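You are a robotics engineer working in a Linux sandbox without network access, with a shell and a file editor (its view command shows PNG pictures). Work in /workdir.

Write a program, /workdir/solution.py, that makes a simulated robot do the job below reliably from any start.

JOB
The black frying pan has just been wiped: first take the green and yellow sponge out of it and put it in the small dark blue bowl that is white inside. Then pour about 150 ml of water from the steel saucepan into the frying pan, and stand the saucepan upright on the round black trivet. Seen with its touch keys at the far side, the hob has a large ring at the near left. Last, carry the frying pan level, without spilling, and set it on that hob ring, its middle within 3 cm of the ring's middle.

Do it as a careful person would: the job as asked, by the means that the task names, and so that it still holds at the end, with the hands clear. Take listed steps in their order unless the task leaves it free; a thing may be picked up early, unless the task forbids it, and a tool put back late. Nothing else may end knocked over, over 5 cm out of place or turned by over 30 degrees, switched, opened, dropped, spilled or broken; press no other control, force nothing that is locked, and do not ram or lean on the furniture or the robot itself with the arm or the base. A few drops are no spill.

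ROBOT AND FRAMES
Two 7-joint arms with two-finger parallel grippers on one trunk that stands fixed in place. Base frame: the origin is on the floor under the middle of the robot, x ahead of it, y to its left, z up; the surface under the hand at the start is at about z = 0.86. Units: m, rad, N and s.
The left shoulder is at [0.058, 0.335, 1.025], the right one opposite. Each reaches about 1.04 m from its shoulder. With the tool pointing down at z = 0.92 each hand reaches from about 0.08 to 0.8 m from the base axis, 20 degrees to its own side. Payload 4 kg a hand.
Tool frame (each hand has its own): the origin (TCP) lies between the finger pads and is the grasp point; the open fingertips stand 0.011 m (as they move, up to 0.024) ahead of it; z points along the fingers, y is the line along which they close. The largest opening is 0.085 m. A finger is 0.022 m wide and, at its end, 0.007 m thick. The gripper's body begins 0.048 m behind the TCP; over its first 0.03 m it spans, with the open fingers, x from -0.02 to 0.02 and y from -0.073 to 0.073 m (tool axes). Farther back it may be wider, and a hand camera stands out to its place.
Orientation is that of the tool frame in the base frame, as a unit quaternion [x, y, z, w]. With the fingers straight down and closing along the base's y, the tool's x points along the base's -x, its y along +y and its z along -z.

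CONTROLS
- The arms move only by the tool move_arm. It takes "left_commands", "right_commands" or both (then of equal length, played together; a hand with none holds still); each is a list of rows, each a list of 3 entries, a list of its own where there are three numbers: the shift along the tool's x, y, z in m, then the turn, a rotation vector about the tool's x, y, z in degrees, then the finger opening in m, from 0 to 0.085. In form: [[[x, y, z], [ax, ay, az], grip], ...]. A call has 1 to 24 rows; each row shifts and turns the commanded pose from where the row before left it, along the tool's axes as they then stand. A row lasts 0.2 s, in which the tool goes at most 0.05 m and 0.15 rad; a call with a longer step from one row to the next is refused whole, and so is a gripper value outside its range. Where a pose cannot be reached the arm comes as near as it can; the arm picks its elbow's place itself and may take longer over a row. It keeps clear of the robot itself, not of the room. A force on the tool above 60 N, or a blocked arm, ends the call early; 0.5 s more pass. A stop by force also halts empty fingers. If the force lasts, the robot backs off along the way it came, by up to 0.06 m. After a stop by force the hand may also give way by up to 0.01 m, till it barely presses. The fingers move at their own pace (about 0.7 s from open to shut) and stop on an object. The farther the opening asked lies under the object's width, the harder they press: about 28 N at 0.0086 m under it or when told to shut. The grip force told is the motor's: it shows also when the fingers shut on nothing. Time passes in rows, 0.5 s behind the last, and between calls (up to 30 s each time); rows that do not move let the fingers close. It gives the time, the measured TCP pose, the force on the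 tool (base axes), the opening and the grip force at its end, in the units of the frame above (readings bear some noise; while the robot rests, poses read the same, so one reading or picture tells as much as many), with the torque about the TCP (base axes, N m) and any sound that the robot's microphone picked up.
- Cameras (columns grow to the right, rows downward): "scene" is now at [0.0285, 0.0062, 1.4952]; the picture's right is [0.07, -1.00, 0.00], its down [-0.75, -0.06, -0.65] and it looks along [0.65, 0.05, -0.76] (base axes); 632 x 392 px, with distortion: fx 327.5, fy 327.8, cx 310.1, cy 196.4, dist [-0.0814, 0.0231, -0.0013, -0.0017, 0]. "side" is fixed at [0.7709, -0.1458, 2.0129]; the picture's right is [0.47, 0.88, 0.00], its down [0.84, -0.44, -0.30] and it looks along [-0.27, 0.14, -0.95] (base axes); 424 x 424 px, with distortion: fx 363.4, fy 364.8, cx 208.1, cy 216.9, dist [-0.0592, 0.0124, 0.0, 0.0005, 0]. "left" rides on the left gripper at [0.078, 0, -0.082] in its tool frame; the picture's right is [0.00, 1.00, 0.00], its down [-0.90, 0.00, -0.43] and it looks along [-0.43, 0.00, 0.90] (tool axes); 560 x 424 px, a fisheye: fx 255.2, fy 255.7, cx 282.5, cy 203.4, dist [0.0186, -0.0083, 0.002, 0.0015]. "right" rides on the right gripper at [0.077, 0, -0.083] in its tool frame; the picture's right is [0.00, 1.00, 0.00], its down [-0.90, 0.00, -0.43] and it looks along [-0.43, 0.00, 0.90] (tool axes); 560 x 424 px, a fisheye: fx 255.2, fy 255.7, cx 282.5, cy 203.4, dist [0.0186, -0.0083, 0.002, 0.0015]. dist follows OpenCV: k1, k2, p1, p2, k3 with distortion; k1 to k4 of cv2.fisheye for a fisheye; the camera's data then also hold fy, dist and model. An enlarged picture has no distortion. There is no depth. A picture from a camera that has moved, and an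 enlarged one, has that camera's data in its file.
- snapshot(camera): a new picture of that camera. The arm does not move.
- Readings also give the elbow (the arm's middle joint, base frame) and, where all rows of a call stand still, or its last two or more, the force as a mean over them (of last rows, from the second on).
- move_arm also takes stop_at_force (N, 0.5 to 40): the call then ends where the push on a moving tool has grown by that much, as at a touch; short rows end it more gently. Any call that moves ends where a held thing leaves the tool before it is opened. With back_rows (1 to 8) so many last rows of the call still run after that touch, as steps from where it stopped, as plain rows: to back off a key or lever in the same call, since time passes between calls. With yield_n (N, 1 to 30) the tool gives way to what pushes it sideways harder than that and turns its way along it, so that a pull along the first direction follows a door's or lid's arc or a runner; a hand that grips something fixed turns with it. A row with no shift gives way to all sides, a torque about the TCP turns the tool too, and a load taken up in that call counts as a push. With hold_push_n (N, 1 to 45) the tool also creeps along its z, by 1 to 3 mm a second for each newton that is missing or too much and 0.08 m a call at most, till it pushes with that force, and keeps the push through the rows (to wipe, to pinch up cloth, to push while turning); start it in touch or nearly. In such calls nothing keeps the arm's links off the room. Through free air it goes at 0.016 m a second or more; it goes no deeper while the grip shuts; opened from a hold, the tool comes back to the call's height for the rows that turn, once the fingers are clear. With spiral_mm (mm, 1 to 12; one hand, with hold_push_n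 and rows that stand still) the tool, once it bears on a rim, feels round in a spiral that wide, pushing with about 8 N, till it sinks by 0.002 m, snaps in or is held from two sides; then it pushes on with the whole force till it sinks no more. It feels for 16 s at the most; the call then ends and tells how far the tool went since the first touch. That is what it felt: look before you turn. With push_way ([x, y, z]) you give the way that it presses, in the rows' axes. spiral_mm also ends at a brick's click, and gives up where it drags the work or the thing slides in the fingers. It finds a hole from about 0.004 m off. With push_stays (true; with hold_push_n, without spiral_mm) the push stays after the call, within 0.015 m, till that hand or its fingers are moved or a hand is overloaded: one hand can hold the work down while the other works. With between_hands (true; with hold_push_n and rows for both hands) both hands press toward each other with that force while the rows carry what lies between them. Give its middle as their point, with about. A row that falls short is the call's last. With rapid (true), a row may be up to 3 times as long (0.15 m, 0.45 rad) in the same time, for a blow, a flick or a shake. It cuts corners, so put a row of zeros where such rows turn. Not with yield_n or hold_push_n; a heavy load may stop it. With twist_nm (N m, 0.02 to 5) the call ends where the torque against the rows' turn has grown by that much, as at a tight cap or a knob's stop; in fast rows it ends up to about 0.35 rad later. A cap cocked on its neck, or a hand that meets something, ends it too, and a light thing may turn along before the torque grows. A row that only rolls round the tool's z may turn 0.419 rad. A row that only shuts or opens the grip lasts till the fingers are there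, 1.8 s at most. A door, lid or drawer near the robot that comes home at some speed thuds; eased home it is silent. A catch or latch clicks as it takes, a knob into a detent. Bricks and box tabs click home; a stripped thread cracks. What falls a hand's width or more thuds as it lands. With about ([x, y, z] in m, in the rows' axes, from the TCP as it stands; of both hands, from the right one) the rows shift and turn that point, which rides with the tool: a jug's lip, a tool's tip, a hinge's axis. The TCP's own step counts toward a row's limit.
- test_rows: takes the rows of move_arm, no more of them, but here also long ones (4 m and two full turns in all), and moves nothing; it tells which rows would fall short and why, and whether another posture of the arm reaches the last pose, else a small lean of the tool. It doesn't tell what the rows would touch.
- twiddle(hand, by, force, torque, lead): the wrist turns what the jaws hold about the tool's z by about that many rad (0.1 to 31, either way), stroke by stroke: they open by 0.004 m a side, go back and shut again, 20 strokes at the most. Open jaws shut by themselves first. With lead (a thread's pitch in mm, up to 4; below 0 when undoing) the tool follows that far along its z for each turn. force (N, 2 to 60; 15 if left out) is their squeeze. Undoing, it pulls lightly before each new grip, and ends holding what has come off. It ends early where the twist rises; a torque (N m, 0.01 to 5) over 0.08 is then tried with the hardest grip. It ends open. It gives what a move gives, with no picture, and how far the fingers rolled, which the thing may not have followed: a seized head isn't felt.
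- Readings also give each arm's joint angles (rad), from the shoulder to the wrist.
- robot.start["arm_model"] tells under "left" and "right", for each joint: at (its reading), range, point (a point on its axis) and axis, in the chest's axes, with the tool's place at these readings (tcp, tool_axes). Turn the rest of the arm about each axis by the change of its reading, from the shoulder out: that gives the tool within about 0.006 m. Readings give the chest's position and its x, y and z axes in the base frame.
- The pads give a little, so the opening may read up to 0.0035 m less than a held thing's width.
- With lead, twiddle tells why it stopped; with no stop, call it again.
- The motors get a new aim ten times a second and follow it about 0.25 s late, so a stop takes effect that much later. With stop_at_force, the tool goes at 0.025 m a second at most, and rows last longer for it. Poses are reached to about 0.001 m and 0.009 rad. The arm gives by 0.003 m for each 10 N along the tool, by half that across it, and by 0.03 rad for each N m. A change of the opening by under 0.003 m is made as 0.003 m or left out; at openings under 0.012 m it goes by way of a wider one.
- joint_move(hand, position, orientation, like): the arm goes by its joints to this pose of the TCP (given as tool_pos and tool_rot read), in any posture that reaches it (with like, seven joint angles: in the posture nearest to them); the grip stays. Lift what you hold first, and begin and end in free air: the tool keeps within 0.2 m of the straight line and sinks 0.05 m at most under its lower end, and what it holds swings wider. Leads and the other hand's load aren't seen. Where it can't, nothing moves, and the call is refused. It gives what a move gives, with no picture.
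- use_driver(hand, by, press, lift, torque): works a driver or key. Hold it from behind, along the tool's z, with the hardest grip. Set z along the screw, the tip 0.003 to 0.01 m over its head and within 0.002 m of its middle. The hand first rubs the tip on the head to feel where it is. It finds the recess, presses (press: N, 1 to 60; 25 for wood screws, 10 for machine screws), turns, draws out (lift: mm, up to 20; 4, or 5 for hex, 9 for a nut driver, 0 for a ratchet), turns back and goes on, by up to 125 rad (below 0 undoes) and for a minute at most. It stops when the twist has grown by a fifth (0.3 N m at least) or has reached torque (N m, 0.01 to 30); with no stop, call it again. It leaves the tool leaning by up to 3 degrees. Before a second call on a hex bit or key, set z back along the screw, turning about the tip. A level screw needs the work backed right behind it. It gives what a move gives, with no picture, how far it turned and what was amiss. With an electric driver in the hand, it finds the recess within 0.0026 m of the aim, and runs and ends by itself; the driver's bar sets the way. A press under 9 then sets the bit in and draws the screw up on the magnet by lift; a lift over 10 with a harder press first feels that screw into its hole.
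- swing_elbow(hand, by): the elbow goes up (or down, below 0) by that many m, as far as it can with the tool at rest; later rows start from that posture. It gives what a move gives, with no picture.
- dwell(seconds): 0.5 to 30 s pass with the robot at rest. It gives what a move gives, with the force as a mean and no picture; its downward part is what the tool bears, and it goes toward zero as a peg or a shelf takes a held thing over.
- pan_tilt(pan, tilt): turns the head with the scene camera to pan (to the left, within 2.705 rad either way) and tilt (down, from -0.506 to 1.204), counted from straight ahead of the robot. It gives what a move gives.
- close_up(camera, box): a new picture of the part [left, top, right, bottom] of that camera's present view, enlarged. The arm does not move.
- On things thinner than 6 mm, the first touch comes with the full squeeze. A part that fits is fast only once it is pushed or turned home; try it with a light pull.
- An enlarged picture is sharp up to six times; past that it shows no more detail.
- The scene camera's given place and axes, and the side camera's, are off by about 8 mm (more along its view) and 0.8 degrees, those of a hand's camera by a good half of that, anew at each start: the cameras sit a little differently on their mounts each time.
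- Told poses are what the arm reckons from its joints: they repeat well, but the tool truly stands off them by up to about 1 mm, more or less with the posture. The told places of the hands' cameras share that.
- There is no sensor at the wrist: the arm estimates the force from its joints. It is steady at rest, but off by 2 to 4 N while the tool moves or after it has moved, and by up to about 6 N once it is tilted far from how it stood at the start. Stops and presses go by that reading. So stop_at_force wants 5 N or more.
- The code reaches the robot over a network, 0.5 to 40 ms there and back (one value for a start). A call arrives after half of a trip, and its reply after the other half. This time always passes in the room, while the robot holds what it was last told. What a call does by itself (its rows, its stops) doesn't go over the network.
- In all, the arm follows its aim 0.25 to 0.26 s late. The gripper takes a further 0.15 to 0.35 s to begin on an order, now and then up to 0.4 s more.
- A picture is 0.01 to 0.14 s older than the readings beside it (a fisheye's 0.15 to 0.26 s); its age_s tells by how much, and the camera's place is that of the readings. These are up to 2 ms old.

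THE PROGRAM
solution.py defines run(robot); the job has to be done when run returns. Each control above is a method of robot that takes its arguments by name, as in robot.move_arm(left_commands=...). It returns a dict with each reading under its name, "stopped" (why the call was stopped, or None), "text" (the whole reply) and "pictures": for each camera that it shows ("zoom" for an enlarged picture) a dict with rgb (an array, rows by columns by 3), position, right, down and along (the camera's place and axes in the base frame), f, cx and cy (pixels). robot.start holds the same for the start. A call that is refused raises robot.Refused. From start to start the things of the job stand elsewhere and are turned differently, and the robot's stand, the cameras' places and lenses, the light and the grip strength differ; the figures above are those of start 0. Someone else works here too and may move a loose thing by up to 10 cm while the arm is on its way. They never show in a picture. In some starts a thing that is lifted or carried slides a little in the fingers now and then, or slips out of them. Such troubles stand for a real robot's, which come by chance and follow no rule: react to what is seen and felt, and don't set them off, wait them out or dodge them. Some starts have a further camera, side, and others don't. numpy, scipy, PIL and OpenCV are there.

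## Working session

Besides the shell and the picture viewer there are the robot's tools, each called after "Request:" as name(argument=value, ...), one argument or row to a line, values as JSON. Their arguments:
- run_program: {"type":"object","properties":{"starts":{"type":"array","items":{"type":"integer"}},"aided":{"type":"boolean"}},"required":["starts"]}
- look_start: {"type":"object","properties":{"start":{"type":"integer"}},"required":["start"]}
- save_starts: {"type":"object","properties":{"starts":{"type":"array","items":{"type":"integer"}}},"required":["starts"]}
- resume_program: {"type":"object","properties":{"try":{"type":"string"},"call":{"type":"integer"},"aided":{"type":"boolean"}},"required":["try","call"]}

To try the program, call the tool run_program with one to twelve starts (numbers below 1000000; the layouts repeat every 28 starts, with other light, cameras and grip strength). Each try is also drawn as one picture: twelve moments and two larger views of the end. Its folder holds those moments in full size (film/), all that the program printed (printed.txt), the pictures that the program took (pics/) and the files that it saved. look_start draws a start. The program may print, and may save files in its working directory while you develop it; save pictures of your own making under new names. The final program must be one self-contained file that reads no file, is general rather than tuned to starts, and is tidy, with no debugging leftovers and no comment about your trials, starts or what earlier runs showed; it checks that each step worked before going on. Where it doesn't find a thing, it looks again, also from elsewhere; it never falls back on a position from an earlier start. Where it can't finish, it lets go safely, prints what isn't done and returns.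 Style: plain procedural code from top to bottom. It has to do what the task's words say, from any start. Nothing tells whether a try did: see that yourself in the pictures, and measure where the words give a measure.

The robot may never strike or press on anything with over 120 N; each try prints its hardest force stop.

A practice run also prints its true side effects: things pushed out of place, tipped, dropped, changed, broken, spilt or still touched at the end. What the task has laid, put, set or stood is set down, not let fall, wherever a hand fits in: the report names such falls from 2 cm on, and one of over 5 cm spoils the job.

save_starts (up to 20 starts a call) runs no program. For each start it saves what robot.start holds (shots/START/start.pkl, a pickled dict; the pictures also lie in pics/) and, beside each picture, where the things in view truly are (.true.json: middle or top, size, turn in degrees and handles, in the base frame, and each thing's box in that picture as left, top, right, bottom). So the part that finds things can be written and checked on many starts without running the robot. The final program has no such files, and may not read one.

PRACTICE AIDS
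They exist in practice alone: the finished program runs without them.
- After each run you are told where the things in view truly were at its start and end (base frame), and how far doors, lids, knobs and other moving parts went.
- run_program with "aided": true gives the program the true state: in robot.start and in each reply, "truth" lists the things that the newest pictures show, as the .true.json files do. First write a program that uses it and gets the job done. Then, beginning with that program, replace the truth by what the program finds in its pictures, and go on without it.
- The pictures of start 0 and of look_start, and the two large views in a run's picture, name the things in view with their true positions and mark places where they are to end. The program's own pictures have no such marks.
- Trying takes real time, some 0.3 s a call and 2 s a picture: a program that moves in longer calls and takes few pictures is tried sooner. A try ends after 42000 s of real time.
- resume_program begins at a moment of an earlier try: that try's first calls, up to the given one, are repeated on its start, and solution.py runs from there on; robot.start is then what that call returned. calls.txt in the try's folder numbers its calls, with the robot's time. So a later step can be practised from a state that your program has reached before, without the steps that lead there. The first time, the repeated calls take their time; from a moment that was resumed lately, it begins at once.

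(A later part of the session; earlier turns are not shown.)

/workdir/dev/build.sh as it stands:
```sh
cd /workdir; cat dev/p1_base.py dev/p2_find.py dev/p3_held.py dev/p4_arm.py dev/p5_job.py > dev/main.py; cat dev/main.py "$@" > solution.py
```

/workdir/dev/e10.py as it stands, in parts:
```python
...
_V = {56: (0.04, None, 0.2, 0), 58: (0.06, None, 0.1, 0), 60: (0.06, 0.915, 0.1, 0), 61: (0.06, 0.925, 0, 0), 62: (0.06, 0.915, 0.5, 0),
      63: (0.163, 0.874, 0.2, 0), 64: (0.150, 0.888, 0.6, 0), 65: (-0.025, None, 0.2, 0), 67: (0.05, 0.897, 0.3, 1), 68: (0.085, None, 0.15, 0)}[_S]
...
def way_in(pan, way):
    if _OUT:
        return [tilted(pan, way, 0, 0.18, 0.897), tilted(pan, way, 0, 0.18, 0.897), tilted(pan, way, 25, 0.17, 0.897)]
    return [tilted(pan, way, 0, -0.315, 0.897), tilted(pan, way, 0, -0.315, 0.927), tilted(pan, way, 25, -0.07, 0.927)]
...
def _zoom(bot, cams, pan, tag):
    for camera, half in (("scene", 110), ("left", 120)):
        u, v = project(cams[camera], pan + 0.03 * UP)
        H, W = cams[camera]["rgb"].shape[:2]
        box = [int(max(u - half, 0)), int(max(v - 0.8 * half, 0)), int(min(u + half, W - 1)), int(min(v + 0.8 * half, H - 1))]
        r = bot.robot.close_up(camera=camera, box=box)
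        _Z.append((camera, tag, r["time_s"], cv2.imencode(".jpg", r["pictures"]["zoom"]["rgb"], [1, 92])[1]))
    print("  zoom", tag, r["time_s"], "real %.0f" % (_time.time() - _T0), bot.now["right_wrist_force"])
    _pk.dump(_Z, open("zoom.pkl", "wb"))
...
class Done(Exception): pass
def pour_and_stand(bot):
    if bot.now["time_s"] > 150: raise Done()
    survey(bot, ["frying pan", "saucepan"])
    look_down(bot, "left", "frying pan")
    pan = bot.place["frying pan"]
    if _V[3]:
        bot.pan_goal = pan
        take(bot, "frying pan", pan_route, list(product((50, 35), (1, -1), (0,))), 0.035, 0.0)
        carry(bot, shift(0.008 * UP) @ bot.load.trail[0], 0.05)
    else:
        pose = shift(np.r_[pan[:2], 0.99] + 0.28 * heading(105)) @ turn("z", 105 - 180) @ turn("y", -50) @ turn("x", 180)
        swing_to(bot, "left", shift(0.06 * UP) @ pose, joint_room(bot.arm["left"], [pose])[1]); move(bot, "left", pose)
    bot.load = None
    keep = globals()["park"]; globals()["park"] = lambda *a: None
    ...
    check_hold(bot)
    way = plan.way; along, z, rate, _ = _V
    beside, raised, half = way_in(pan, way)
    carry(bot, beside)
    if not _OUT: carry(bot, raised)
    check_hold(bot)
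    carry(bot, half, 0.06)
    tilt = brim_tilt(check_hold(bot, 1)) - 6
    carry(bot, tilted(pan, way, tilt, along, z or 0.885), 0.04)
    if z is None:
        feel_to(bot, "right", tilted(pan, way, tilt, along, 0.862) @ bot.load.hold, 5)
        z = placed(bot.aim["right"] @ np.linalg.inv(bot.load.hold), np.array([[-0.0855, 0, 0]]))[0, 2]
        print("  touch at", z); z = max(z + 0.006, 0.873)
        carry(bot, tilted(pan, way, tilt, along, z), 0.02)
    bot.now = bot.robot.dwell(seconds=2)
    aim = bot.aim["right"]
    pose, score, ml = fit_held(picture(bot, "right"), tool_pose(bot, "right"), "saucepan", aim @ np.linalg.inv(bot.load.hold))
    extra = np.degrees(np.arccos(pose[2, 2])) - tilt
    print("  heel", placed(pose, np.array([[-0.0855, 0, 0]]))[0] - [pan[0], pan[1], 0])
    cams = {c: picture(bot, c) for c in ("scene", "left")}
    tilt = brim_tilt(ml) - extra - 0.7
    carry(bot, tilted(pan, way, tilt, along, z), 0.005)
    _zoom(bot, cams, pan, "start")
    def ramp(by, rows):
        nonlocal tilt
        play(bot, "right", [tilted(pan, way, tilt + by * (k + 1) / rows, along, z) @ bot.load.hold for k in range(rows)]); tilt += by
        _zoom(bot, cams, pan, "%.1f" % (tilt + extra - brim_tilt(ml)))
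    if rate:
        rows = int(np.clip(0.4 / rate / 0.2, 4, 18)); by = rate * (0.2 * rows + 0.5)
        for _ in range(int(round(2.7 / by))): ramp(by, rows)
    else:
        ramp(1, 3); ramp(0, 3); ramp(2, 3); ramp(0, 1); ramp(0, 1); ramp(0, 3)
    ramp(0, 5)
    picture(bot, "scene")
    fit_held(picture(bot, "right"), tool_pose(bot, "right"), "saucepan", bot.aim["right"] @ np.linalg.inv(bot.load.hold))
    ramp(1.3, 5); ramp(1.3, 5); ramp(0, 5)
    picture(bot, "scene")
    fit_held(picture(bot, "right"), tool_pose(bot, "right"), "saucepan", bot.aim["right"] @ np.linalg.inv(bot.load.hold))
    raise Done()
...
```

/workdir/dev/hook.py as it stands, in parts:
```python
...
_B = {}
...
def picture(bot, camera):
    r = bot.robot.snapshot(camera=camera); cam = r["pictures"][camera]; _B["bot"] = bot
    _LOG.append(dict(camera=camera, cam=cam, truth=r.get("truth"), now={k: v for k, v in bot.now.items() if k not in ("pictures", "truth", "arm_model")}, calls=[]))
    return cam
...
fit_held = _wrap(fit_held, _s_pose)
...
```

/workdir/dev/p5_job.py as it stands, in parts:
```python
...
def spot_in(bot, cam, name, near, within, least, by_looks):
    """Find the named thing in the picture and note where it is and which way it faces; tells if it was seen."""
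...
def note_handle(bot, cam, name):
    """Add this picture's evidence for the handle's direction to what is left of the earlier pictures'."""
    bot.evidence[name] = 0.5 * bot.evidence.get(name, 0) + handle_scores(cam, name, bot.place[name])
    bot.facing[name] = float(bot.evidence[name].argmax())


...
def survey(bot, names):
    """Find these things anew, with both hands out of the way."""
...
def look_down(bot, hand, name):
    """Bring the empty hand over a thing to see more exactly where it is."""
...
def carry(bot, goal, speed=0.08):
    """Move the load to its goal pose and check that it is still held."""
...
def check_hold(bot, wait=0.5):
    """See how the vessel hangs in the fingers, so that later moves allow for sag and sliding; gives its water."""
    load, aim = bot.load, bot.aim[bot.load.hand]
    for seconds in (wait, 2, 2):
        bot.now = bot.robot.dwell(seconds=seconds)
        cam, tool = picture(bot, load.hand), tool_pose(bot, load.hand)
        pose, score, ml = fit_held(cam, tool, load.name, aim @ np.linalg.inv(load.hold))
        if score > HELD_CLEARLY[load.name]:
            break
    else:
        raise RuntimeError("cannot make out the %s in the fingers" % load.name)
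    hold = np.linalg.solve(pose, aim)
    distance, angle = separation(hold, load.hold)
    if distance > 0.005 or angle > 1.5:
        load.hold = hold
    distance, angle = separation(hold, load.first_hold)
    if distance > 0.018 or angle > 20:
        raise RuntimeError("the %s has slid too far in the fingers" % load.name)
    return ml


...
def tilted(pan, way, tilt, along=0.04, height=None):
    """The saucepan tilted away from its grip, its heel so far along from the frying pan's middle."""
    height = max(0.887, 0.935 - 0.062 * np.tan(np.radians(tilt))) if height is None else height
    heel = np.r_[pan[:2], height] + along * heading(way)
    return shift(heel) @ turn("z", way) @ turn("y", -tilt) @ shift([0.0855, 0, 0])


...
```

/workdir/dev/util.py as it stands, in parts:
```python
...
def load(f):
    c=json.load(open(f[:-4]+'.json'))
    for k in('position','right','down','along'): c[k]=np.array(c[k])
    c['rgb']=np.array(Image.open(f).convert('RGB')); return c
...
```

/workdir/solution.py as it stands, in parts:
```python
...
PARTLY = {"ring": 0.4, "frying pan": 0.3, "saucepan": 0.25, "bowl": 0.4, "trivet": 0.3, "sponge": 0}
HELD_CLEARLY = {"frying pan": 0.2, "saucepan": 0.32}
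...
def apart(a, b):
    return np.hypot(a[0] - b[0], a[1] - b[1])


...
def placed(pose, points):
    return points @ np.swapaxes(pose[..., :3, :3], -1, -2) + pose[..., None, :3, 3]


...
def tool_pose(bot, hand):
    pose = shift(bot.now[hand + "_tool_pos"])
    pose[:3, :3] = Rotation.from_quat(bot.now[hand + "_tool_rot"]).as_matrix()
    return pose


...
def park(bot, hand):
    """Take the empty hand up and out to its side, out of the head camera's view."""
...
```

View /workdir/dev/m.png

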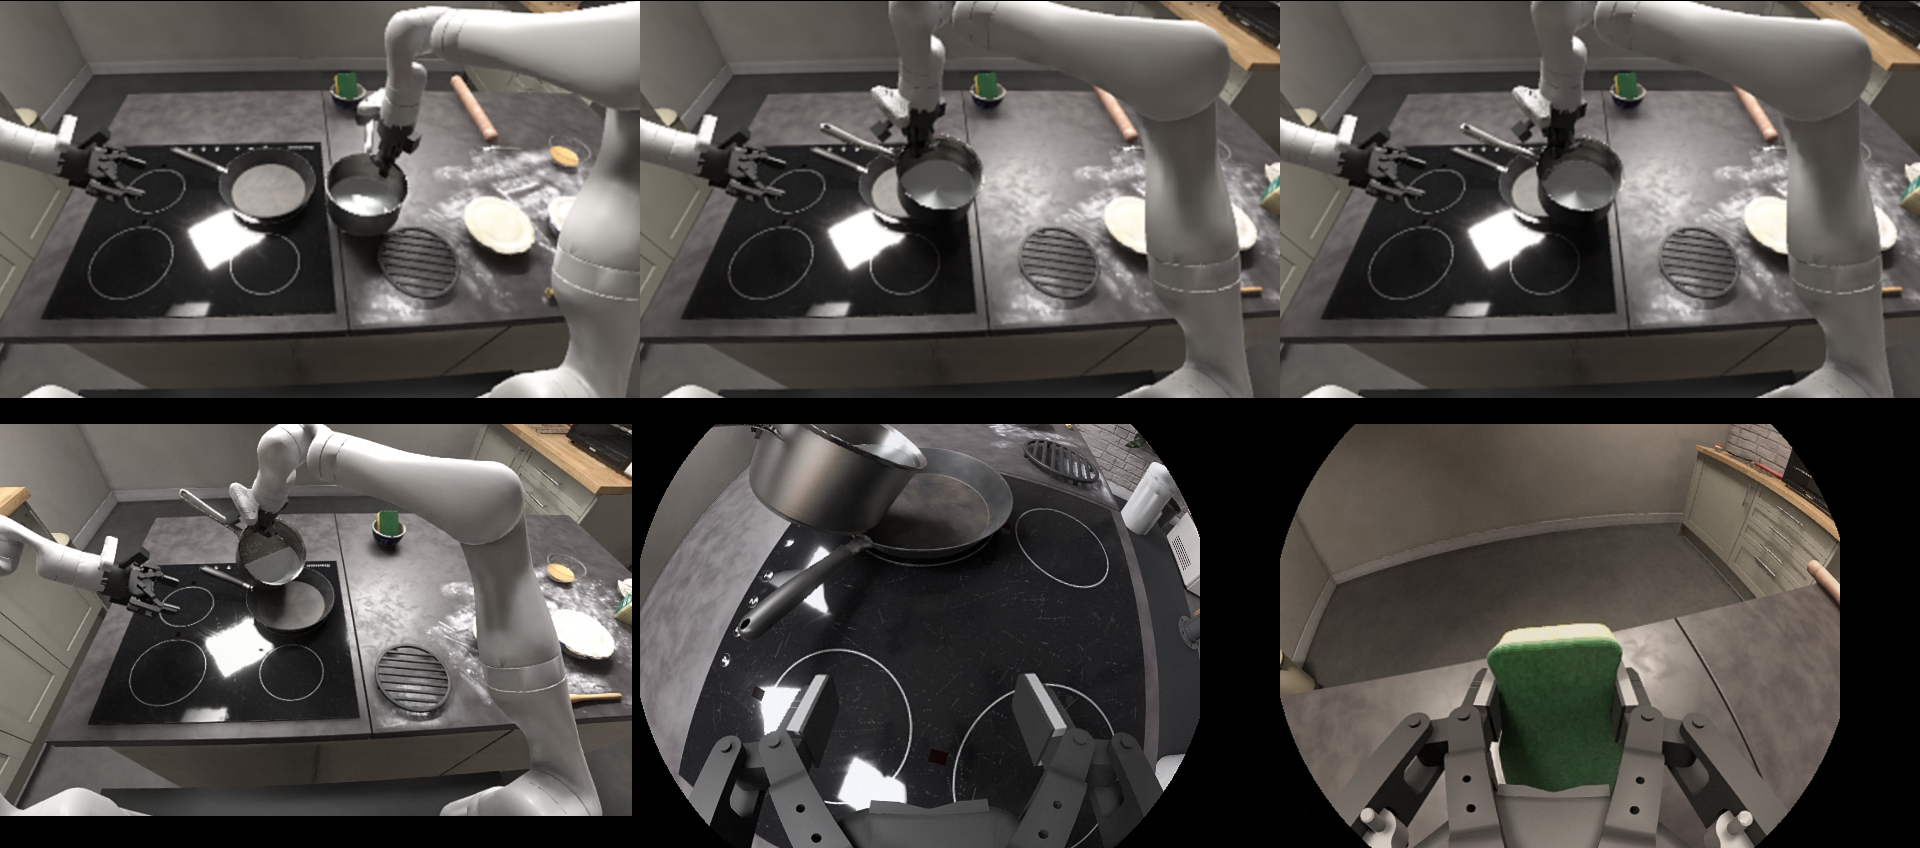

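```bash
cd /workdir; python3 - <<'E'
s=open('dev/e10.py').read()
a=s.index("_V = {"); b=s.index("_OUT =")
s=s[:a]+"""_V = {56: (0.04, 0.876, 0.2, 0), 58: (0.05, 0.876, 0.1, 0), 60: (0.06, 0.915, 0.1, 0), 61: (0.06, 0.925, 0, 0), 88: (0.06, 0.915, 0.5, 0),
      86: (0.165, 0.874, 0.2, 0), 64: (0.152, 0.888, 0.6, 0), 65: (-0.025, 0.876, 0.2, 0), 89: (0.05, 0.897, 0.3, 1), 68: (0.04, 0.876, 0.6, 0),
      92: (0.165, 0.874, 1.2, 0), 96: (0.125, 0.915, 0.25, 0)}[_S]
"""+s[b:]
s=s.replace("tilted(pan, way, 25, 0.17, 0.897)]","tilted(pan, way, 25, 0.17, max(0.897, _V[1]))]")
s=s.replace('r["time_s"]','bot.now["time_s"]')
s=s.replace('''    if bot.now["time_s"] > 150: raise Done()
    survey(bot, ["frying pan", "saucepan"])
    look_down(bot, "left", "frying pan")
    pan = bot.place["frying pan"]
    if _V[3]:''','''    if bot.now["time_s"] > 300: raise Done()
    again = "set" in _B
    if not again:
        survey(bot, ["frying pan", "saucepan"])
        look_down(bot, "left", "frying pan")
    _B["set"] = 1
    pan = bot.place["frying pan"]
    if again:
        park(bot, "right"); bot.evidence.pop("saucepan", None)
        cam = picture(bot, "scene"); spot_in(bot, cam, "saucepan", bot.place["saucepan"], 0.3, 0.4, True); note_handle(bot, cam, "saucepan")
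    elif _V[3]:''')
s=s.replace("""    carry(bot, tilted(pan, way, tilt, along, z or 0.885), 0.04)""","""    carry(bot, tilted(pan, way, tilt, along, z + 0.007), 0.04)""")
s=s.replace("""    extra = np.degrees(np.arccos(pose[2, 2])) - tilt""","""    extra = 0; bot.load.hold = np.linalg.solve(pose, aim)""")
s=s.replace("""    ramp(0, 5)
    picture(bot, "scene")
    fit_held(picture(bot, "right"), tool_pose(bot, "right"), "saucepan", bot.aim["right"] @ np.linalg.inv(bot.load.hold))
""","""    ramp(0, 5)
    picture(bot, "scene")
    pose = fit_held(picture(bot, "right"), tool_pose(bot, "right"), "saucepan", bot.aim["right"] @ np.linalg.inv(bot.load.hold))[0]
    print("  heel", placed(pose, np.array([[-0.0855, 0, 0]]))[0] - [pan[0], pan[1], 0])
""")
s+='''
_look = look_again
def look_again(bot, camera, name, with_handle=False):
    if name == "bowl" and bot.load and apart(bot.aim[camera][:3, 3], bot.place["bowl"]) < 0.03: return None
    return _look(bot, camera, name, with_handle)
PARTLY["bowl"] = 0.33; HELD_CLEARLY["saucepan"] = 0.28
'''
open('dev/e10.py','w').write(s)
s=open('dev/p5_job.py').read()
s=s.replace("if distance > 0.018 or angle > 20:","if distance > 0.022 or angle > 20:")
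open('dev/p5_job.py','w').write(s)
E
sh dev/build.sh dev/hook.py dev/e10.py; cd /tmp/start56; python3 -c "
import sys; sys.path.insert(0,'/workdir')
import solution as M, pickle, numpy as np
from types import SimpleNamespace as N
L=pickle.load(open('/workdir/runs/018_start58/log.pkl','rb'))
bot=N(now=L[-1]['now'],robot=N(close_up=lambda camera,box:(print(box),{'pictures':{'zoom':L[-1]['cam']}})[1]))
M._zoom(bot,{'scene':L[-2]['cam'],'left':L[-1]['cam']},np.array([.596,.025,.866]),'x')
"; grep -n "def zoom" -A6 /workdir/dev/lib0.py /workdir/dev/lib1.py | head -20
```

```text
[179, 91, 399, 267]
[161, 0, 401, 164]
  zoom x 129.6 real 0 [1.3, -0.8, -10.5]
/workdir/dev/lib0.py:48:def zoom(robot,name,cam,P,half):
/workdir/dev/lib0.py-49-    u,v=project(cam,P)[0]
/workdir/dev/lib0.py-50-    h,w=cam['rgb'].shape[:2]
/workdir/dev/lib0.py-51-    b=[int(max(0,u-half)),int(max(0,v-half)),int(min(w,u+half)),int(min(h,v+half))]
/workdir/dev/lib0.py-52-    return robot.close_up(camera=name,box=b)
/workdir/dev/lib0.py-53-def thing(rd,name):
/workdir/dev/lib0.py-54-    for t in rd['truth']:
```

Request:
run_program(
  starts=[56,58,60,61,88,86,64,65,89,68,92,96],
  aided=true,
)

```text
start 56: the program ran to its end; ended at 151 s after 86 calls; force stops 0; side effects: saucepan tipped; spilled 30 ml or g; saucepan is still touched; something was spilt; picture: runs/019_start56/film.png
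truly, at the start (base frame, m): sponge middle [0.596, 0.075, 0.886]; navy flowered bowl middle [0.939, 0.106, 0.89], turned 13.0 degrees; saucepan middle [0.59, -0.303, 0.909], turned -90.0 degrees; frying pan middle [0.621, 0.145, 0.903], turned 70.0 degrees; trivet top [0.331, -0.236, 0.878], turned -46.0 degrees; hob back right ring top [0.398, 0.37, 0.866], turned 90.0 degrees; trivet middle [0.331, -0.236, 0.869], turned -46.0 degrees; hob one zone key middle [0.764, 0.232, 0.866], slid to -0.0 (shut 0.0, open 0.002); hob plus key middle [0.764, 0.172, 0.866], slid to -0.0 (shut 0.0, open 0.002); hob two zone key middle [0.764, 0.272, 0.866], slid to -0.0 (shut 0.0, open 0.002); hob minus key middle [0.764, 0.132, 0.866], slid to -0.0 (shut 0.0, open 0.002); hob three zone key middle [0.764, 0.312, 0.866], slid to -0.0 (shut 0.0, open 0.002); hob power key middle [0.764, 0.092, 0.866], slid to -0.0 (shut 0.0, open 0.002)
truly, at the end (base frame, m): sponge middle [0.958, 0.109, 0.915]; navy flowered bowl middle [0.946, 0.109, 0.89], turned 27.0 degrees; saucepan middle [0.651, 0.18, 1.022], turned 84.0 degrees; frying pan middle [0.621, 0.145, 0.903], turned 70.0 degrees; trivet top [0.331, -0.236, 0.878], turned -46.0 degrees; hob back right ring top [0.398, 0.37, 0.866], turned 90.0 degrees; hob minus key middle [0.764, 0.132, 0.866], slid to -0.0 (shut 0.0, open 0.002); hob plus key middle [0.764, 0.172, 0.866], slid to -0.0 (shut 0.0, open 0.002); hob power key middle [0.764, 0.092, 0.866], slid to -0.0 (shut 0.0, open 0.002); hob one zone key middle [0.764, 0.232, 0.866], slid to -0.0 (shut 0.0, open 0.002); hob two zone key middle [0.764, 0.272, 0.866], slid to -0.0 (shut 0.0, open 0.002); hob four zone key middle [0.764, 0.352, 0.866], slid to -0.0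 (shut 0.0, open 0.002); hob three zone key middle [0.764, 0.312, 0.866], slid to -0.0 (shut 0.0, open 0.002)
truly, parts that move: hob one zone key slides from 0 (shut) to 2 (open) mm: -0 at the start, -0 to -0 on the way, -0 at the end; hob plus key slides from 0 (shut) to 2 (open) mm: -0 at the start, -0 to -0 on the way, -0 at the end; hob two zone key slides from 0 (shut) to 2 (open) mm: -0 at the start, -0 to -0 on the way, -0 at the end; hob minus key slides from 0 (shut) to 2 (open) mm: -0 at the start, -0 to -0 on the way, -0 at the end; hob three zone key slides from 0 (shut) to 2 (open) mm: -0 at the start, -0 to -0 on the way, -0 at the end; hob power key slides from 0 (shut) to 2 (open) mm: -0 at the start, -0 to -0 on the way, -0 at the end; hob four zone key slides from 0 (shut) to 2 (open) mm: -0 at the start, -0 to -0 on the way, -0 at the end
real 3970

start 58: the program ran to its end; ended at 164 s after 92 calls; force stops 0; side effects: saucepan tipped; spilled 22 ml or g; saucepan is still touched; something was spilt; picture: runs/019_start58/film.png
truly, at the start (base frame, m): sponge middle [0.596, 0.025, 0.886]; navy flowered bowl middle [0.891, -0.307, 0.89], turned 50.0 degrees; saucepan middle [0.59, -0.353, 0.909], turned -90.0 degrees; frying pan middle [0.621, 0.095, 0.903], turned 70.0 degrees; trivet top [0.358, -0.259, 0.878], turned -98.0 degrees; hob back right ring top [0.398, 0.32, 0.866], turned 90.0 degrees; trivet middle [0.358, -0.259, 0.869], turned -98.0 degrees; meat pie middle [0.448, -0.522, 0.881], turned 90.0 degrees
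truly, at the end (base frame, m): sponge middle [0.907, -0.306, 0.916]; navy flowered bowl middle [0.891, -0.307, 0.89], turned 50.0 degrees; saucepan middle [0.669, 0.13, 1.03], turned 78.0 degrees; frying pan middle [0.621, 0.095, 0.903], turned 70.0 degrees; trivet top [0.358, -0.259, 0.878], turned -98.0 degrees; hob back right ring top [0.398, 0.32, 0.866], turned 90.0 degrees; hob minus key middle [0.764, 0.082, 0.866], slid to -0.0 (shut 0.0, open 0.002); hob plus key middle [0.764, 0.122, 0.866], slid to -0.0 (shut 0.0, open 0.002); hob power key middle [0.764, 0.042, 0.866], slid to -0.0 (shut 0.0, open 0.002); hob one zone key middle [0.764, 0.182, 0.866], slid to -0.0 (shut 0.0, open 0.002); hob two zone key middle [0.764, 0.222, 0.866], slid to -0.0 (shut 0.0, open 0.002); hob three zone key middle [0.764, 0.262, 0.866], slid to -0.0 (shut 0.0, open 0.002); hob four zone key middle [0.764, 0.302, 0.866], slid to -0.0 (shut 0.0, open 0.002)
truly, parts that move: hob power key slides from 0 (shut) to 2 (open) mm: -0 at the start, -0 to -0 on the way, -0 at the end; hob minus key slides from 0 (shut) to 2 (open) mm: -0 at the start, -0 to -0 on the way, -0 at the end; hob plus key slides from 0 (shut) to 2 (open) mm: -0 at the start, -0 to -0 on the way, -0 at the end; hob one zone key slides from 0 (shut) to 2 (open) mm: -0 at the start, -0 to -0 on the way, -0 at the end; hob two zone key slides from 0 (shut) to 2 (open) mm: -0 at the start, -0 to -0 on the way, -0 at the end; hob three zone key slides from 0 (shut) to 2 (open) mm: -0 at the start, -0 to -0 on the way, -0 at the end; hob four zone key slides from 0 (shut) to 2 (open) mm: -0 at the start, -0 to -0 on the way, -0 at the end
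real 3377

start 60: the program ran to its end; ended at 168 s after 91 calls; force stops 0; side effects: saucepan tipped; spilled 36 ml or g; saucepan is still touched; something was spilt; picture: runs/019_start60/film.png
truly, at the start (base frame, m): sponge middle [0.546, -0.025, 0.886]; navy flowered bowl middle [0.797, -0.381, 0.89], turned -135.0 degrees; saucepan middle [0.54, -0.403, 0.909], turned -90.0 degrees; frying pan middle [0.571, 0.045, 0.903], turned 70.0 degrees; trivet top [0.254, -0.3, 0.878], turned 177.0 degrees; hob back right ring top [0.348, 0.27, 0.866], turned 90.0 degrees; trivet middle [0.254, -0.3, 0.869], turned 177.0 degrees
truly, at the end (base frame, m): sponge middle [0.811, -0.381, 0.915]; navy flowered bowl middle [0.797, -0.381, 0.89], turned -135.0 degrees; saucepan middle [0.636, 0.084, 1.068], turned 76.0 degrees; frying pan middle [0.571, 0.045, 0.903], turned 70.0 degrees; trivet top [0.254, -0.3, 0.878], turned 177.0 degrees; hob back right ring top [0.348, 0.27, 0.866], turned 90.0 degrees; hob minus key middle [0.714, 0.032, 0.866], slid to -0.0 (shut 0.0, open 0.002); hob plus key middle [0.714, 0.072, 0.866], slid to -0.0 (shut 0.0, open 0.002); hob power key middle [0.714, -0.008, 0.866], slid to -0.0 (shut 0.0, open 0.002); hob one zone key middle [0.714, 0.132, 0.866], slid to -0.0 (shut 0.0, open 0.002); hob two zone key middle [0.714, 0.172, 0.866], slid to -0.0 (shut 0.0, open 0.002); hob four zone key middle [0.714, 0.252, 0.866], slid to -0.0 (shut 0.0, open 0.002); hob three zone key middle [0.714, 0.212, 0.866], slid to -0.0 (shut 0.0, open 0.002)
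truly, parts that move: hob power key slides from 0 (shut) to 2 (open) mm: -0 at the start, -0 to -0 on the way, -0 at the end; hob minus key slides from 0 (shut) to 2 (open) mm: -0 at the start, -0 to -0 on the way, -0 at the end; hob plus key slides from 0 (shut) to 2 (open) mm: -0 at the start, -0 to -0 on the way, -0 at the end; hob one zone key slides from 0 (shut) to 2 (open) mm: -0 at the start, -0 to -0 on the way, -0 at the end; hob two zone key slides from 0 (shut) to 2 (open) mm: -0 at the start, -0 to -0 on the way, -0 at the end; hob three zone key slides from 0 (shut) to 2 (open) mm: -0 at the start, -0 to -0 on the way, -0 at the end; hob four zone key slides from 0 (shut) to 2 (open) mm: -0 at the start, -0 to -0 on the way, -0 at the end
real 3759

start 61: the program ran to its end; ended at 145 s after 88 calls; force stops 0; side effects: saucepan tipped; spilled 28 ml or g; saucepan is still touched; something was spilt; picture: runs/019_start61/film.png
truly, at the start (base frame, m): sponge middle [0.546, -0.025, 0.886]; navy flowered bowl middle [0.811, -0.447, 0.89], turned -56.0 degrees; saucepan middle [0.54, -0.403, 0.909], turned -90.0 degrees; frying pan middle [0.571, 0.045, 0.903], turned 70.0 degrees; trivet top [0.308, -0.346, 0.878], turned -46.0 degrees; hob back right ring top [0.348, 0.27, 0.866], turned 90.0 degrees; trivet middle [0.308, -0.346, 0.869], turned -46.0 degrees; meat pie middle [0.398, -0.572, 0.881], turned 90.0 degrees
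truly, at the end (base frame, m): sponge middle [0.822, -0.449, 0.914]; navy flowered bowl middle [0.811, -0.447, 0.89], turned -56.0 degrees; saucepan middle [0.639, 0.083, 1.073], turned 77.0 degrees; frying pan middle [0.571, 0.045, 0.903], turned 70.0 degrees; trivet top [0.308, -0.346, 0.878], turned -46.0 degrees; hob back right ring top [0.348, 0.27, 0.866], turned 90.0 degrees; hob minus key middle [0.714, 0.032, 0.866], slid to -0.0 (shut 0.0, open 0.002); hob plus key middle [0.714, 0.072, 0.866], slid to -0.0 (shut 0.0, open 0.002); hob power key middle [0.714, -0.008, 0.866], slid to -0.0 (shut 0.0, open 0.002); hob one zone key middle [0.714, 0.132, 0.866], slid to -0.0 (shut 0.0, open 0.002); hob four zone key middle [0.714, 0.252, 0.866], slid to -0.0 (shut 0.0, open 0.002); hob three zone key middle [0.714, 0.212, 0.866], slid to -0.0 (shut 0.0, open 0.002); hob two zone key middle [0.714, 0.172, 0.866], slid to -0.0 (shut 0.0, open 0.002)
truly, parts that move: hob power key slides from 0 (shut) to 2 (open) mm: -0 at the start, -0 to -0 on the way, -0 at the end; hob minus key slides from 0 (shut) to 2 (open) mm: -0 at the start, -0 to -0 on the way, -0 at the end; hob plus key slides from 0 (shut) to 2 (open) mm: -0 at the start, -0 to -0 on the way, -0 at the end; hob one zone key slides from 0 (shut) to 2 (open) mm: -0 at the start, -0 to -0 on the way, -0 at the end; hob two zone key slides from 0 (shut) to 2 (open) mm: -0 at the start, -0 to -0 on the way, -0 at the end; hob three zone key slides from 0 (shut) to 2 (open) mm: -0 at the start, -0 to -0 on the way, -0 at the end; hob four zone key slides from 0 (shut) to 2 (open) mm: -0 at the start, -0 to -0 on the way, -0 at the end
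real 2536

start 88: the program ran to its end; ended at 142 s after 82 calls; force stops 0; side effects: saucepan tipped; spilled 29 ml or g; saucepan is still touched; something was spilt; picture: runs/019_start88/film.png
truly, at the start (base frame, m): sponge middle [0.546, -0.025, 0.886]; navy flowered bowl middle [0.797, -0.381, 0.89], turned -135.0 degrees; saucepan middle [0.54, -0.403, 0.909], turned -90.0 degrees; frying pan middle [0.571, 0.045, 0.903], turned 70.0 degrees; trivet top [0.254, -0.3, 0.878], turned 177.0 degrees; hob back right ring top [0.348, 0.27, 0.866], turned 90.0 degrees; trivet middle [0.254, -0.3, 0.869], turned 177.0 degrees; meat pie middle [0.398, -0.572, 0.881], turned 90.0 degrees
truly, at the end (base frame, m): sponge middle [0.811, -0.38, 0.915]; navy flowered bowl middle [0.797, -0.381, 0.89], turned -135.0 degrees; saucepan middle [0.631, 0.074, 1.065], turned 79.0 degrees; frying pan middle [0.571, 0.045, 0.903], turned 70.0 degrees; trivet top [0.254, -0.3, 0.878], turned 177.0 degrees; hob back right ring top [0.348, 0.27, 0.866], turned 90.0 degrees; hob minus key middle [0.714, 0.032, 0.866], slid to -0.0 (shut 0.0, open 0.002); hob plus key middle [0.714, 0.072, 0.866], slid to -0.0 (shut 0.0, open 0.002); hob power key middle [0.714, -0.008, 0.866], slid to -0.0 (shut 0.0, open 0.002); hob one zone key middle [0.714, 0.132, 0.866], slid to -0.0 (shut 0.0, open 0.002); hob two zone key middle [0.714, 0.172, 0.866], slid to -0.0 (shut 0.0, open 0.002); hob four zone key middle [0.714, 0.252, 0.866], slid to -0.0 (shut 0.0, open 0.002); hob three zone key middle [0.714, 0.212, 0.866], slid to -0.0 (shut 0.0, open 0.002)
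truly, parts that move: hob one zone key slides from 0 (shut) to 2 (open) mm: -0 at the start, -0 to -0 on the way, -0 at the end; hob two zone key slides from 0 (shut) to 2 (open) mm: -0 at the start, -0 to -0 on the way, -0 at the end; hob three zone key slides from 0 (shut) to 2 (open) mm: -0 at the start, -0 to -0 on the way, -0 at the end; hob four zone key slides from 0 (shut) to 2 (open) mm: -0 at the start, -0 to -0 on the way, -0 at the end; hob power key slides from 0 (shut) to 2 (open) mm: -0 at the start, -0 to -0 on the way, -0 at the end; hob minus key slides from 0 (shut) to 2 (open) mm: -0 at the start, -0 to -0 on the way, -0 at the end; hob plus key slides from 0 (shut) to 2 (open) mm: -0 at the start, -0 to -0 on the way, -0 at the end
real 2404

start 86: the program ran to its end; ended at 138 s after 83 calls; force stops 0; side effects: saucepan tipped; spilled 29 ml or g; saucepan is still touched; something was spilt; picture: runs/019_start86/film.png
truly, at the start (base frame, m): sponge middle [0.596, 0.024, 0.886]; navy flowered bowl middle [0.891, -0.307, 0.89], turned 50.0 degrees; saucepan middle [0.59, -0.353, 0.909], turned -90.0 degrees; frying pan middle [0.621, 0.095, 0.903], turned 70.0 degrees; trivet top [0.358, -0.259, 0.878], turned -98.0 degrees; hob back right ring top [0.398, 0.32, 0.866], turned 90.0 degrees; trivet middle [0.358, -0.259, 0.869], turned -98.0 degrees
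truly, at the end (base frame, m): sponge middle [0.903, -0.306, 0.915]; navy flowered bowl middle [0.891, -0.307, 0.89], turned 50.0 degrees; saucepan middle [0.688, -0.19, 1.024], turned -104.0 degrees; frying pan middle [0.621, 0.095, 0.903], turned 70.0 degrees; trivet top [0.358, -0.259, 0.878], turned -98.0 degrees; hob back right ring top [0.398, 0.32, 0.866], turned 90.0 degrees; hob four zone key middle [0.764, 0.302, 0.866], slid to -0.0 (shut 0.0, open 0.002); hob three zone key middle [0.764, 0.262, 0.866], slid to -0.0 (shut 0.0, open 0.002); hob power key middle [0.764, 0.042, 0.866], slid to -0.0 (shut 0.0, open 0.002); hob two zone key middle [0.764, 0.222, 0.866], slid to -0.0 (shut 0.0, open 0.002); hob one zone key middle [0.764, 0.182, 0.866], slid to -0.0 (shut 0.0, open 0.002); hob minus key middle [0.764, 0.082, 0.866], slid to -0.0 (shut 0.0, open 0.002); hob plus key middle [0.764, 0.122, 0.866], slid to -0.0 (shut 0.0, open 0.002); trivet middle [0.358, -0.259, 0.869], turned -98.0 degrees
truly, parts that move: hob power key slides from 0 (shut) to 2 (open) mm: -0 at the start, -0 to -0 on the way, -0 at the end; hob minus key slides from 0 (shut) to 2 (open) mm: -0 at the start, -0 to -0 on the way, -0 at the end; hob plus key slides from 0 (shut) to 2 (open) mm: -0 at the start, -0 to -0 on the way, -0 at the end; hob one zone key slides from 0 (shut) to 2 (open) mm: -0 at the start, -0 to -0 on the way, -0 at the end; hob two zone key slides from 0 (shut) to 2 (open) mm: -0 at the start, -0 to -0 on the way, -0 at the end; hob four zone key slides from 0 (shut) to 2 (open) mm: -0 at the start, -0 to -0 on the way, -0 at the end; hob three zone key slides from 0 (shut) to 2 (open) mm: -0 at the start, -0 to -0 on the way, -0 at the end
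real 2556

start 64: the program ran to its end; ended at 124 s after 76 calls; force stops 0; side effects: saucepan tipped; spilled 55 ml or g; saucepan is still touched; something was spilt; picture: runs/019_start64/film.png
truly, at the start (base frame, m): sponge middle [0.546, -0.026, 0.886]; navy flowered bowl middle [0.931, -0.039, 0.89], turned -8.0 degrees; saucepan middle [0.54, -0.403, 0.909], turned -90.0 degrees; frying pan middle [0.571, 0.045, 0.903], turned 70.0 degrees; trivet top [0.265, -0.284, 0.878], turned -174.0 degrees; hob back right ring top [0.348, 0.27, 0.866], turned 90.0 degrees; trivet middle [0.265, -0.284, 0.869], turned -174.0 degrees; hob one zone key middle [0.714, 0.132, 0.866], slid to -0.0 (shut 0.0, open 0.002); hob plus key middle [0.714, 0.072, 0.866], slid to -0.0 (shut 0.0, open 0.002); hob two zone key middle [0.714, 0.172, 0.866], slid to -0.0 (shut 0.0, open 0.002); hob minus key middle [0.714, 0.032, 0.866], slid to -0.0 (shut 0.0, open 0.002); hob three zone key middle [0.714, 0.212, 0.866], slid to -0.0 (shut 0.0, open 0.002); hob power key middle [0.714, -0.008, 0.866], slid to -0.0 (shut 0.0, open 0.002)
truly, at the end (base frame, m): sponge middle [0.944, -0.035, 0.915]; navy flowered bowl middle [0.931, -0.039, 0.89], turned -8.0 degrees; saucepan middle [0.706, -0.185, 1.034], turned -13.0 degrees; frying pan middle [0.571, 0.045, 0.903], turned 70.0 degrees; trivet top [0.265, -0.284, 0.878], turned -174.0 degrees; hob back right ring top [0.348, 0.27, 0.866], turned 90.0 degrees; hob four zone key middle [0.714, 0.252, 0.866], slid to -0.0 (shut 0.0, open 0.002); hob three zone key middle [0.714, 0.212, 0.866], slid to -0.0 (shut 0.0, open 0.002); hob power key middle [0.714, -0.008, 0.866], slid to -0.0 (shut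 0.0, open 0.002); hob two zone key middle [0.714, 0.172, 0.866], slid to -0.0 (shut 0.0, open 0.002); hob one zone key middle [0.714, 0.132, 0.866], slid to -0.0 (shut 0.0, open 0.002); hob minus key middle [0.714, 0.032, 0.866], slid to -0.0 (shut 0.0, open 0.002); hob plus key middle [0.714, 0.072, 0.866], slid to -0.0 (shut 0.0, open 0.002); trivet middle [0.265, -0.284, 0.869], turned -174.0 degrees
truly, parts that move: hob one zone key slides from 0 (shut) to 2 (open) mm: -0 at the start, -0 to -0 on the way, -0 at the end; hob plus key slides from 0 (shut) to 2 (open) mm: -0 at the start, -0 to -0 on the way, -0 at the end; hob two zone key slides from 0 (shut) to 2 (open) mm: -0 at the start, -0 to -0 on the way, -0 at the end; hob minus key slides from 0 (shut) to 2 (open) mm: -0 at the start, -0 to -0 on the way, -0 at the end; hob three zone key slides from 0 (shut) to 2 (open) mm: -0 at the start, -0 to -0 on the way, -0 at the end; hob power key slides from 0 (shut) to 2 (open) mm: -0 at the start, -0 to -0 on the way, -0 at the end; hob four zone key slides from 0 (shut) to 2 (open) mm: -0 at the start, -0 to -0 on the way, -0 at the end
real 2426

start 65: the program ran to its end; ended at 157 s after 87 calls; force stops 0; side effects: saucepan tipped; spilled 22 ml or g; saucepan is still touched; something was spilt; picture: runs/019_start65/film.png
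truly, at the start (base frame, m): sponge middle [0.596, 0.025, 0.886]; navy flowered bowl middle [0.915, -0.185, 0.89], turned -113.0 degrees; saucepan middle [0.59, -0.353, 0.909], turned -90.0 degrees; frying pan middle [0.621, 0.095, 0.903], turned 70.0 degrees; trivet top [0.317, -0.241, 0.878], turned 167.0 degrees; hob back right ring top [0.398, 0.32, 0.866], turned 90.0 degrees; trivet middle [0.317, -0.241, 0.869], turned 167.0 degrees; hob plus key middle [0.764, 0.122, 0.866], slid to -0.0 (shut 0.0, open 0.002); hob minus key middle [0.764, 0.082, 0.866], slid to -0.0 (shut 0.0, open 0.002); hob one zone key middle [0.764, 0.182, 0.866], slid to -0.0 (shut 0.0, open 0.002); hob power key middle [0.764, 0.042, 0.866], slid to -0.0 (shut 0.0, open 0.002); hob two zone key middle [0.764, 0.222, 0.866], slid to -0.0 (shut 0.0, open 0.002); hob three zone key middle [0.764, 0.262, 0.866], slid to -0.0 (shut 0.0, open 0.002); hob four zone key middle [0.764, 0.302, 0.866], slid to -0.0 (shut 0.0, open 0.002)
truly, at the end (base frame, m): sponge middle [0.932, -0.183, 0.916]; navy flowered bowl middle [0.915, -0.185, 0.89], turned -113.0 degrees; saucepan middle [0.599, 0.076, 1.024], turned 83.0 degrees; frying pan middle [0.621, 0.095, 0.903], turned 70.0 degrees; trivet top [0.317, -0.241, 0.878], turned 167.0 degrees; hob back right ring top [0.398, 0.32, 0.866], turned 90.0 degrees; hob power key middle [0.764, 0.042, 0.866], slid to -0.0 (shut 0.0, open 0.002); hob minus key middle [0.764, 0.082, 0.866], slid to -0.0 (shut 0.0, open 0.002); hob plus key middle [0.764, 0.122, 0.866], slid to -0.0 (shut 0.0, open 0.002); hob one zone key middle [0.764, 0.182, 0.866], slid to -0.0 (shut 0.0, open 0.002); hob four zone key middle [0.764, 0.302, 0.866], slid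 to -0.0 (shut 0.0, open 0.002); hob three zone key middle [0.764, 0.262, 0.866], slid to -0.0 (shut 0.0, open 0.002); hob two zone key middle [0.764, 0.222, 0.866], slid to -0.0 (shut 0.0, open 0.002); trivet middle [0.317, -0.241, 0.869], turned 167.0 degrees
truly, parts that move: hob plus key slides from 0 (shut) to 2 (open) mm: -0 at the start, -0 to -0 on the way, -0 at the end; hob minus key slides from 0 (shut) to 2 (open) mm: -0 at the start, -0 to -0 on the way, -0 at the end; hob one zone key slides from 0 (shut) to 2 (open) mm: -0 at the start, -0 to -0 on the way, -0 at the end; hob power key slides from 0 (shut) to 2 (open) mm: -0 at the start, -0 to -0 on the way, -0 at the end; hob two zone key slides from 0 (shut) to 2 (open) mm: -0 at the start, -0 to -0 on the way, -0 at the end; hob three zone key slides from 0 (shut) to 2 (open) mm: -0 at the start, -0 to -0 on the way, -0 at the end; hob four zone key slides from 0 (shut) to 2 (open) mm: -0 at the start, -0 to -0 on the way, -0 at the end
real 3885

start 89: the program ran to its end; ended at 147 s after 91 calls; force stops 0; side effects: saucepan tipped; spilled 5 ml or g; pan is still touched; saucepan is still touched; something was spilt; picture: runs/019_start89/film.png
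truly, at the start (base frame, m): sponge middle [0.546, -0.025, 0.886]; navy flowered bowl middle [0.811, -0.447, 0.89], turned -56.0 degrees; saucepan middle [0.54, -0.403, 0.909], turned -90.0 degrees; frying pan middle [0.571, 0.045, 0.903], turned 70.0 degrees; trivet top [0.308, -0.346, 0.878], turned -46.0 degrees; hob back right ring top [0.348, 0.27, 0.866], turned 90.0 degrees; trivet middle [0.308, -0.346, 0.869], turned -46.0 degrees; meat pie middle [0.398, -0.572, 0.881], turned 90.0 degrees
truly, at the end (base frame, m): sponge middle [0.825, -0.456, 0.914]; navy flowered bowl middle [0.815, -0.452, 0.89], turned -65.0 degrees; saucepan middle [0.626, 0.084, 1.037], turned 77.0 degrees; frying pan middle [0.567, 0.056, 0.906], turned 69.0 degrees; trivet top [0.308, -0.346, 0.878], turned -46.0 degrees; hob back right ring top [0.348, 0.27, 0.866], turned 90.0 degrees; hob minus key middle [0.714, 0.032, 0.866], slid to -0.0 (shut 0.0, open 0.002); hob plus key middle [0.714, 0.072, 0.866], slid to -0.0 (shut 0.0, open 0.002); hob one zone key middle [0.714, 0.132, 0.866], slid to -0.0 (shut 0.0, open 0.002); hob power key middle [0.714, -0.008, 0.866], slid to -0.0 (shut 0.0, open 0.002); hob two zone key middle [0.714, 0.172, 0.866], slid to -0.0 (shut 0.0, open 0.002); hob three zone key middle [0.714, 0.212, 0.866], slid to -0.0 (shut 0.0, open 0.002); hob four zone key middle [0.714, 0.252, 0.866], slid to -0.0 (shut 0.0, open 0.002)
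truly, parts that move: hob power key slides from 0 (shut) to 2 (open) mm: -0 at the start, -0 to -0 on the way, -0 at the end; hob minus key slides from 0 (shut) to 2 (open) mm: -0 at the start, -0 to -0 on the way, -0 at the end; hob plus key slides from 0 (shut) to 2 (open) mm: -0 at the start, -0 to -0 on the way, -0 at the end; hob one zone key slides from 0 (shut) to 2 (open) mm: -0 at the start, -0 to -0 on the way, -0 at the end; hob two zone key slides from 0 (shut) to 2 (open) mm: -0 at the start, -0 to -0 on the way, -0 at the end; hob three zone key slides from 0 (shut) to 2 (open) mm: -0 at the start, -0 to -0 on the way, -0 at the end; hob four zone key slides from 0 (shut) to 2 (open) mm: -0 at the start, -0 to -0 on the way, -0 at the end
real 2944

start 68: the program ran to its end; ended at 145 s after 80 calls; force stops 0; side effects: saucepan tipped; spilled 51 ml or g; saucepan is still touched; something was spilt; picture: runs/019_start68/film.png
truly, at the start (base frame, m): sponge middle [0.546, 0.025, 0.886]; navy flowered bowl middle [0.838, -0.31, 0.89], turned 108.0 degrees; saucepan middle [0.54, -0.353, 0.909], turned -90.0 degrees; frying pan middle [0.571, 0.095, 0.903], turned 70.0 degrees; trivet top [0.251, -0.328, 0.878], turned 87.0 degrees; hob back right ring top [0.348, 0.32, 0.866], turned 90.0 degrees; trivet middle [0.251, -0.328, 0.869], turned 87.0 degrees; meat pie middle [0.398, -0.522, 0.881], turned 90.0 degrees
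truly, at the end (base frame, m): sponge middle [0.852, -0.308, 0.915]; navy flowered bowl middle [0.838, -0.31, 0.89], turned 108.0 degrees; saucepan middle [0.601, 0.126, 1.028], turned 82.0 degrees; frying pan middle [0.571, 0.095, 0.903], turned 70.0 degrees; trivet top [0.251, -0.328, 0.878], turned 87.0 degrees; hob back right ring top [0.348, 0.32, 0.866], turned 90.0 degrees; hob minus key middle [0.714, 0.082, 0.866], slid to -0.0 (shut 0.0, open 0.002); hob plus key middle [0.714, 0.122, 0.866], slid to -0.0 (shut 0.0, open 0.002); hob power key middle [0.714, 0.042, 0.866], slid to -0.0 (shut 0.0, open 0.002); hob one zone key middle [0.714, 0.182, 0.866], slid to -0.0 (shut 0.0, open 0.002); hob two zone key middle [0.714, 0.222, 0.866], slid to -0.0 (shut 0.0, open 0.002); hob four zone key middle [0.714, 0.302, 0.866], slid to -0.0 (shut 0.0, open 0.002); hob three zone key middle [0.714, 0.262, 0.866], slid to -0.0 (shut 0.0, open 0.002)
truly, parts that move: hob power key slides from 0 (shut) to 2 (open) mm: -0 at the start, -0 to -0 on the way, -0 at the end; hob minus key slides from 0 (shut) to 2 (open) mm: -0 at the start, -0 to -0 on the way, -0 at the end; hob plus key slides from 0 (shut) to 2 (open) mm: -0 at the start, -0 to -0 on the way, -0 at the end; hob one zone key slides from 0 (shut) to 2 (open) mm: -0 at the start, -0 to -0 on the way, -0 at the end; hob two zone key slides from 0 (shut) to 2 (open) mm: -0 at the start, -0 to -0 on the way, -0 at the end; hob three zone key slides from 0 (shut) to 2 (open) mm: -0 at the start, -0 to -0 on the way, -0 at the end; hob four zone key slides from 0 (shut) to 2 (open) mm: -0 at the start, -0 to -0 on the way, -0 at the end
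real 3022

start 92: the program ran to its end; ended at 125 s after 73 calls; force stops 0; side effects: saucepan tipped; spilled 63 ml or g; saucepan is still touched; something was spilt; picture: runs/019_start92/film.png
truly, at the start (base frame, m): sponge middle [0.546, -0.026, 0.886]; navy flowered bowl middle [0.931, -0.039, 0.89], turned -8.0 degrees; saucepan middle [0.54, -0.403, 0.909], turned -90.0 degrees; frying pan middle [0.571, 0.045, 0.903], turned 70.0 degrees; trivet top [0.265, -0.284, 0.878], turned -174.0 degrees; hob back right ring top [0.348, 0.27, 0.866], turned 90.0 degrees; trivet middle [0.265, -0.284, 0.869], turned -174.0 degrees
truly, at the end (base frame, m): sponge middle [0.944, -0.035, 0.915]; navy flowered bowl middle [0.931, -0.039, 0.89], turned -8.0 degrees; saucepan middle [0.633, -0.257, 1.021], turned -102.0 degrees; frying pan middle [0.571, 0.045, 0.903], turned 70.0 degrees; trivet top [0.265, -0.284, 0.878], turned -174.0 degrees; hob back right ring top [0.348, 0.27, 0.866], turned 90.0 degrees; hob four zone key middle [0.714, 0.252, 0.866], slid to -0.0 (shut 0.0, open 0.002); hob three zone key middle [0.714, 0.212, 0.866], slid to -0.0 (shut 0.0, open 0.002); hob two zone key middle [0.714, 0.172, 0.866], slid to -0.0 (shut 0.0, open 0.002); hob power key middle [0.714, -0.008, 0.866], slid to -0.0 (shut 0.0, open 0.002); hob one zone key middle [0.714, 0.132, 0.866], slid to -0.0 (shut 0.0, open 0.002); hob minus key middle [0.714, 0.032, 0.866], slid to -0.0 (shut 0.0, open 0.002); hob plus key middle [0.714, 0.072, 0.866], slid to -0.0 (shut 0.0, open 0.002); trivet middle [0.265, -0.284, 0.869], turned -174.0 degrees
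truly, parts that move: hob power key slides from 0 (shut) to 2 (open) mm: -0 at the start, -0 to -0 on the way, -0 at the end; hob minus key slides from 0 (shut) to 2 (open) mm: -0 at the start, -0 to -0 on the way, -0 at the end; hob plus key slides from 0 (shut) to 2 (open) mm: -0 at the start, -0 to -0 on the way, -0 at the end; hob three zone key slides from 0 (shut) to 2 (open) mm: -0 at the start, -0 to -0 on the way, -0 at the end; hob four zone key slides from 0 (shut) to 2 (open) mm: -0 at the start, -0 to -0 on the way, -0 at the end; hob one zone key slides from 0 (shut) to 2 (open) mm: -0 at the start, -0 to -0 on the way, -0 at the end; hob two zone key slides from 0 (shut) to 2 (open) mm: -0 at the start, -0 to -0 on the way, -0 at the end
real 2002

start 96: the program ran to its end; ended at 136 s after 83 calls; force stops 0; side effects: saucepan tipped; spilled 29 ml or g; saucepan is still touched; something was spilt; picture: runs/019_start96/film.png
truly, at the start (base frame, m): sponge middle [0.546, 0.025, 0.886]; navy flowered bowl middle [0.838, -0.31, 0.89], turned 108.0 degrees; saucepan middle [0.54, -0.353, 0.909], turned -90.0 degrees; frying pan middle [0.571, 0.095, 0.903], turned 70.0 degrees; trivet top [0.251, -0.328, 0.878], turned 87.0 degrees; hob back right ring top [0.348, 0.32, 0.866], turned 90.0 degrees; trivet middle [0.251, -0.328, 0.869], turned 87.0 degrees
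truly, at the end (base frame, m): sponge middle [0.85, -0.309, 0.915]; navy flowered bowl middle [0.838, -0.31, 0.89], turned 108.0 degrees; saucepan middle [0.622, -0.153, 1.073], turned -100.0 degrees; frying pan middle [0.571, 0.095, 0.903], turned 70.0 degrees; trivet top [0.251, -0.328, 0.878], turned 87.0 degrees; hob back right ring top [0.348, 0.32, 0.866], turned 90.0 degrees; hob four zone key middle [0.714, 0.302, 0.866], slid to -0.0 (shut 0.0, open 0.002); hob three zone key middle [0.714, 0.262, 0.866], slid to -0.0 (shut 0.0, open 0.002); hob two zone key middle [0.714, 0.222, 0.866], slid to -0.0 (shut 0.0, open 0.002); hob power key middle [0.714, 0.042, 0.866], slid to -0.0 (shut 0.0, open 0.002); hob one zone key middle [0.714, 0.182, 0.866], slid to -0.0 (shut 0.0, open 0.002); hob minus key middle [0.714, 0.082, 0.866], slid to -0.0 (shut 0.0, open 0.002); hob plus key middle [0.714, 0.122, 0.866], slid to -0.0 (shut 0.0, open 0.002)
truly, parts that move: hob power key slides from 0 (shut) to 2 (open) mm: -0 at the start, -0 to -0 on the way, -0 at the end; hob minus key slides from 0 (shut) to 2 (open) mm: -0 at the start, -0 to -0 on the way, -0 at the end; hob plus key slides from 0 (shut) to 2 (open) mm: -0 at the start, -0 to -0 on the way, -0 at the end; hob one zone key slides from 0 (shut) to 2 (open) mm: -0 at the start, -0 to -0 on the way, -0 at the end; hob two zone key slides from 0 (shut) to 2 (open) mm: -0 at the start, -0 to -0 on the way, -0 at the end; hob three zone key slides from 0 (shut) to 2 (open) mm: -0 at the start, -0 to -0 on the way, -0 at the end; hob four zone key slides from 0 (shut) to 2 (open) mm: -0 at the start, -0 to -0 on the way, -0 at the end
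real 2372
```

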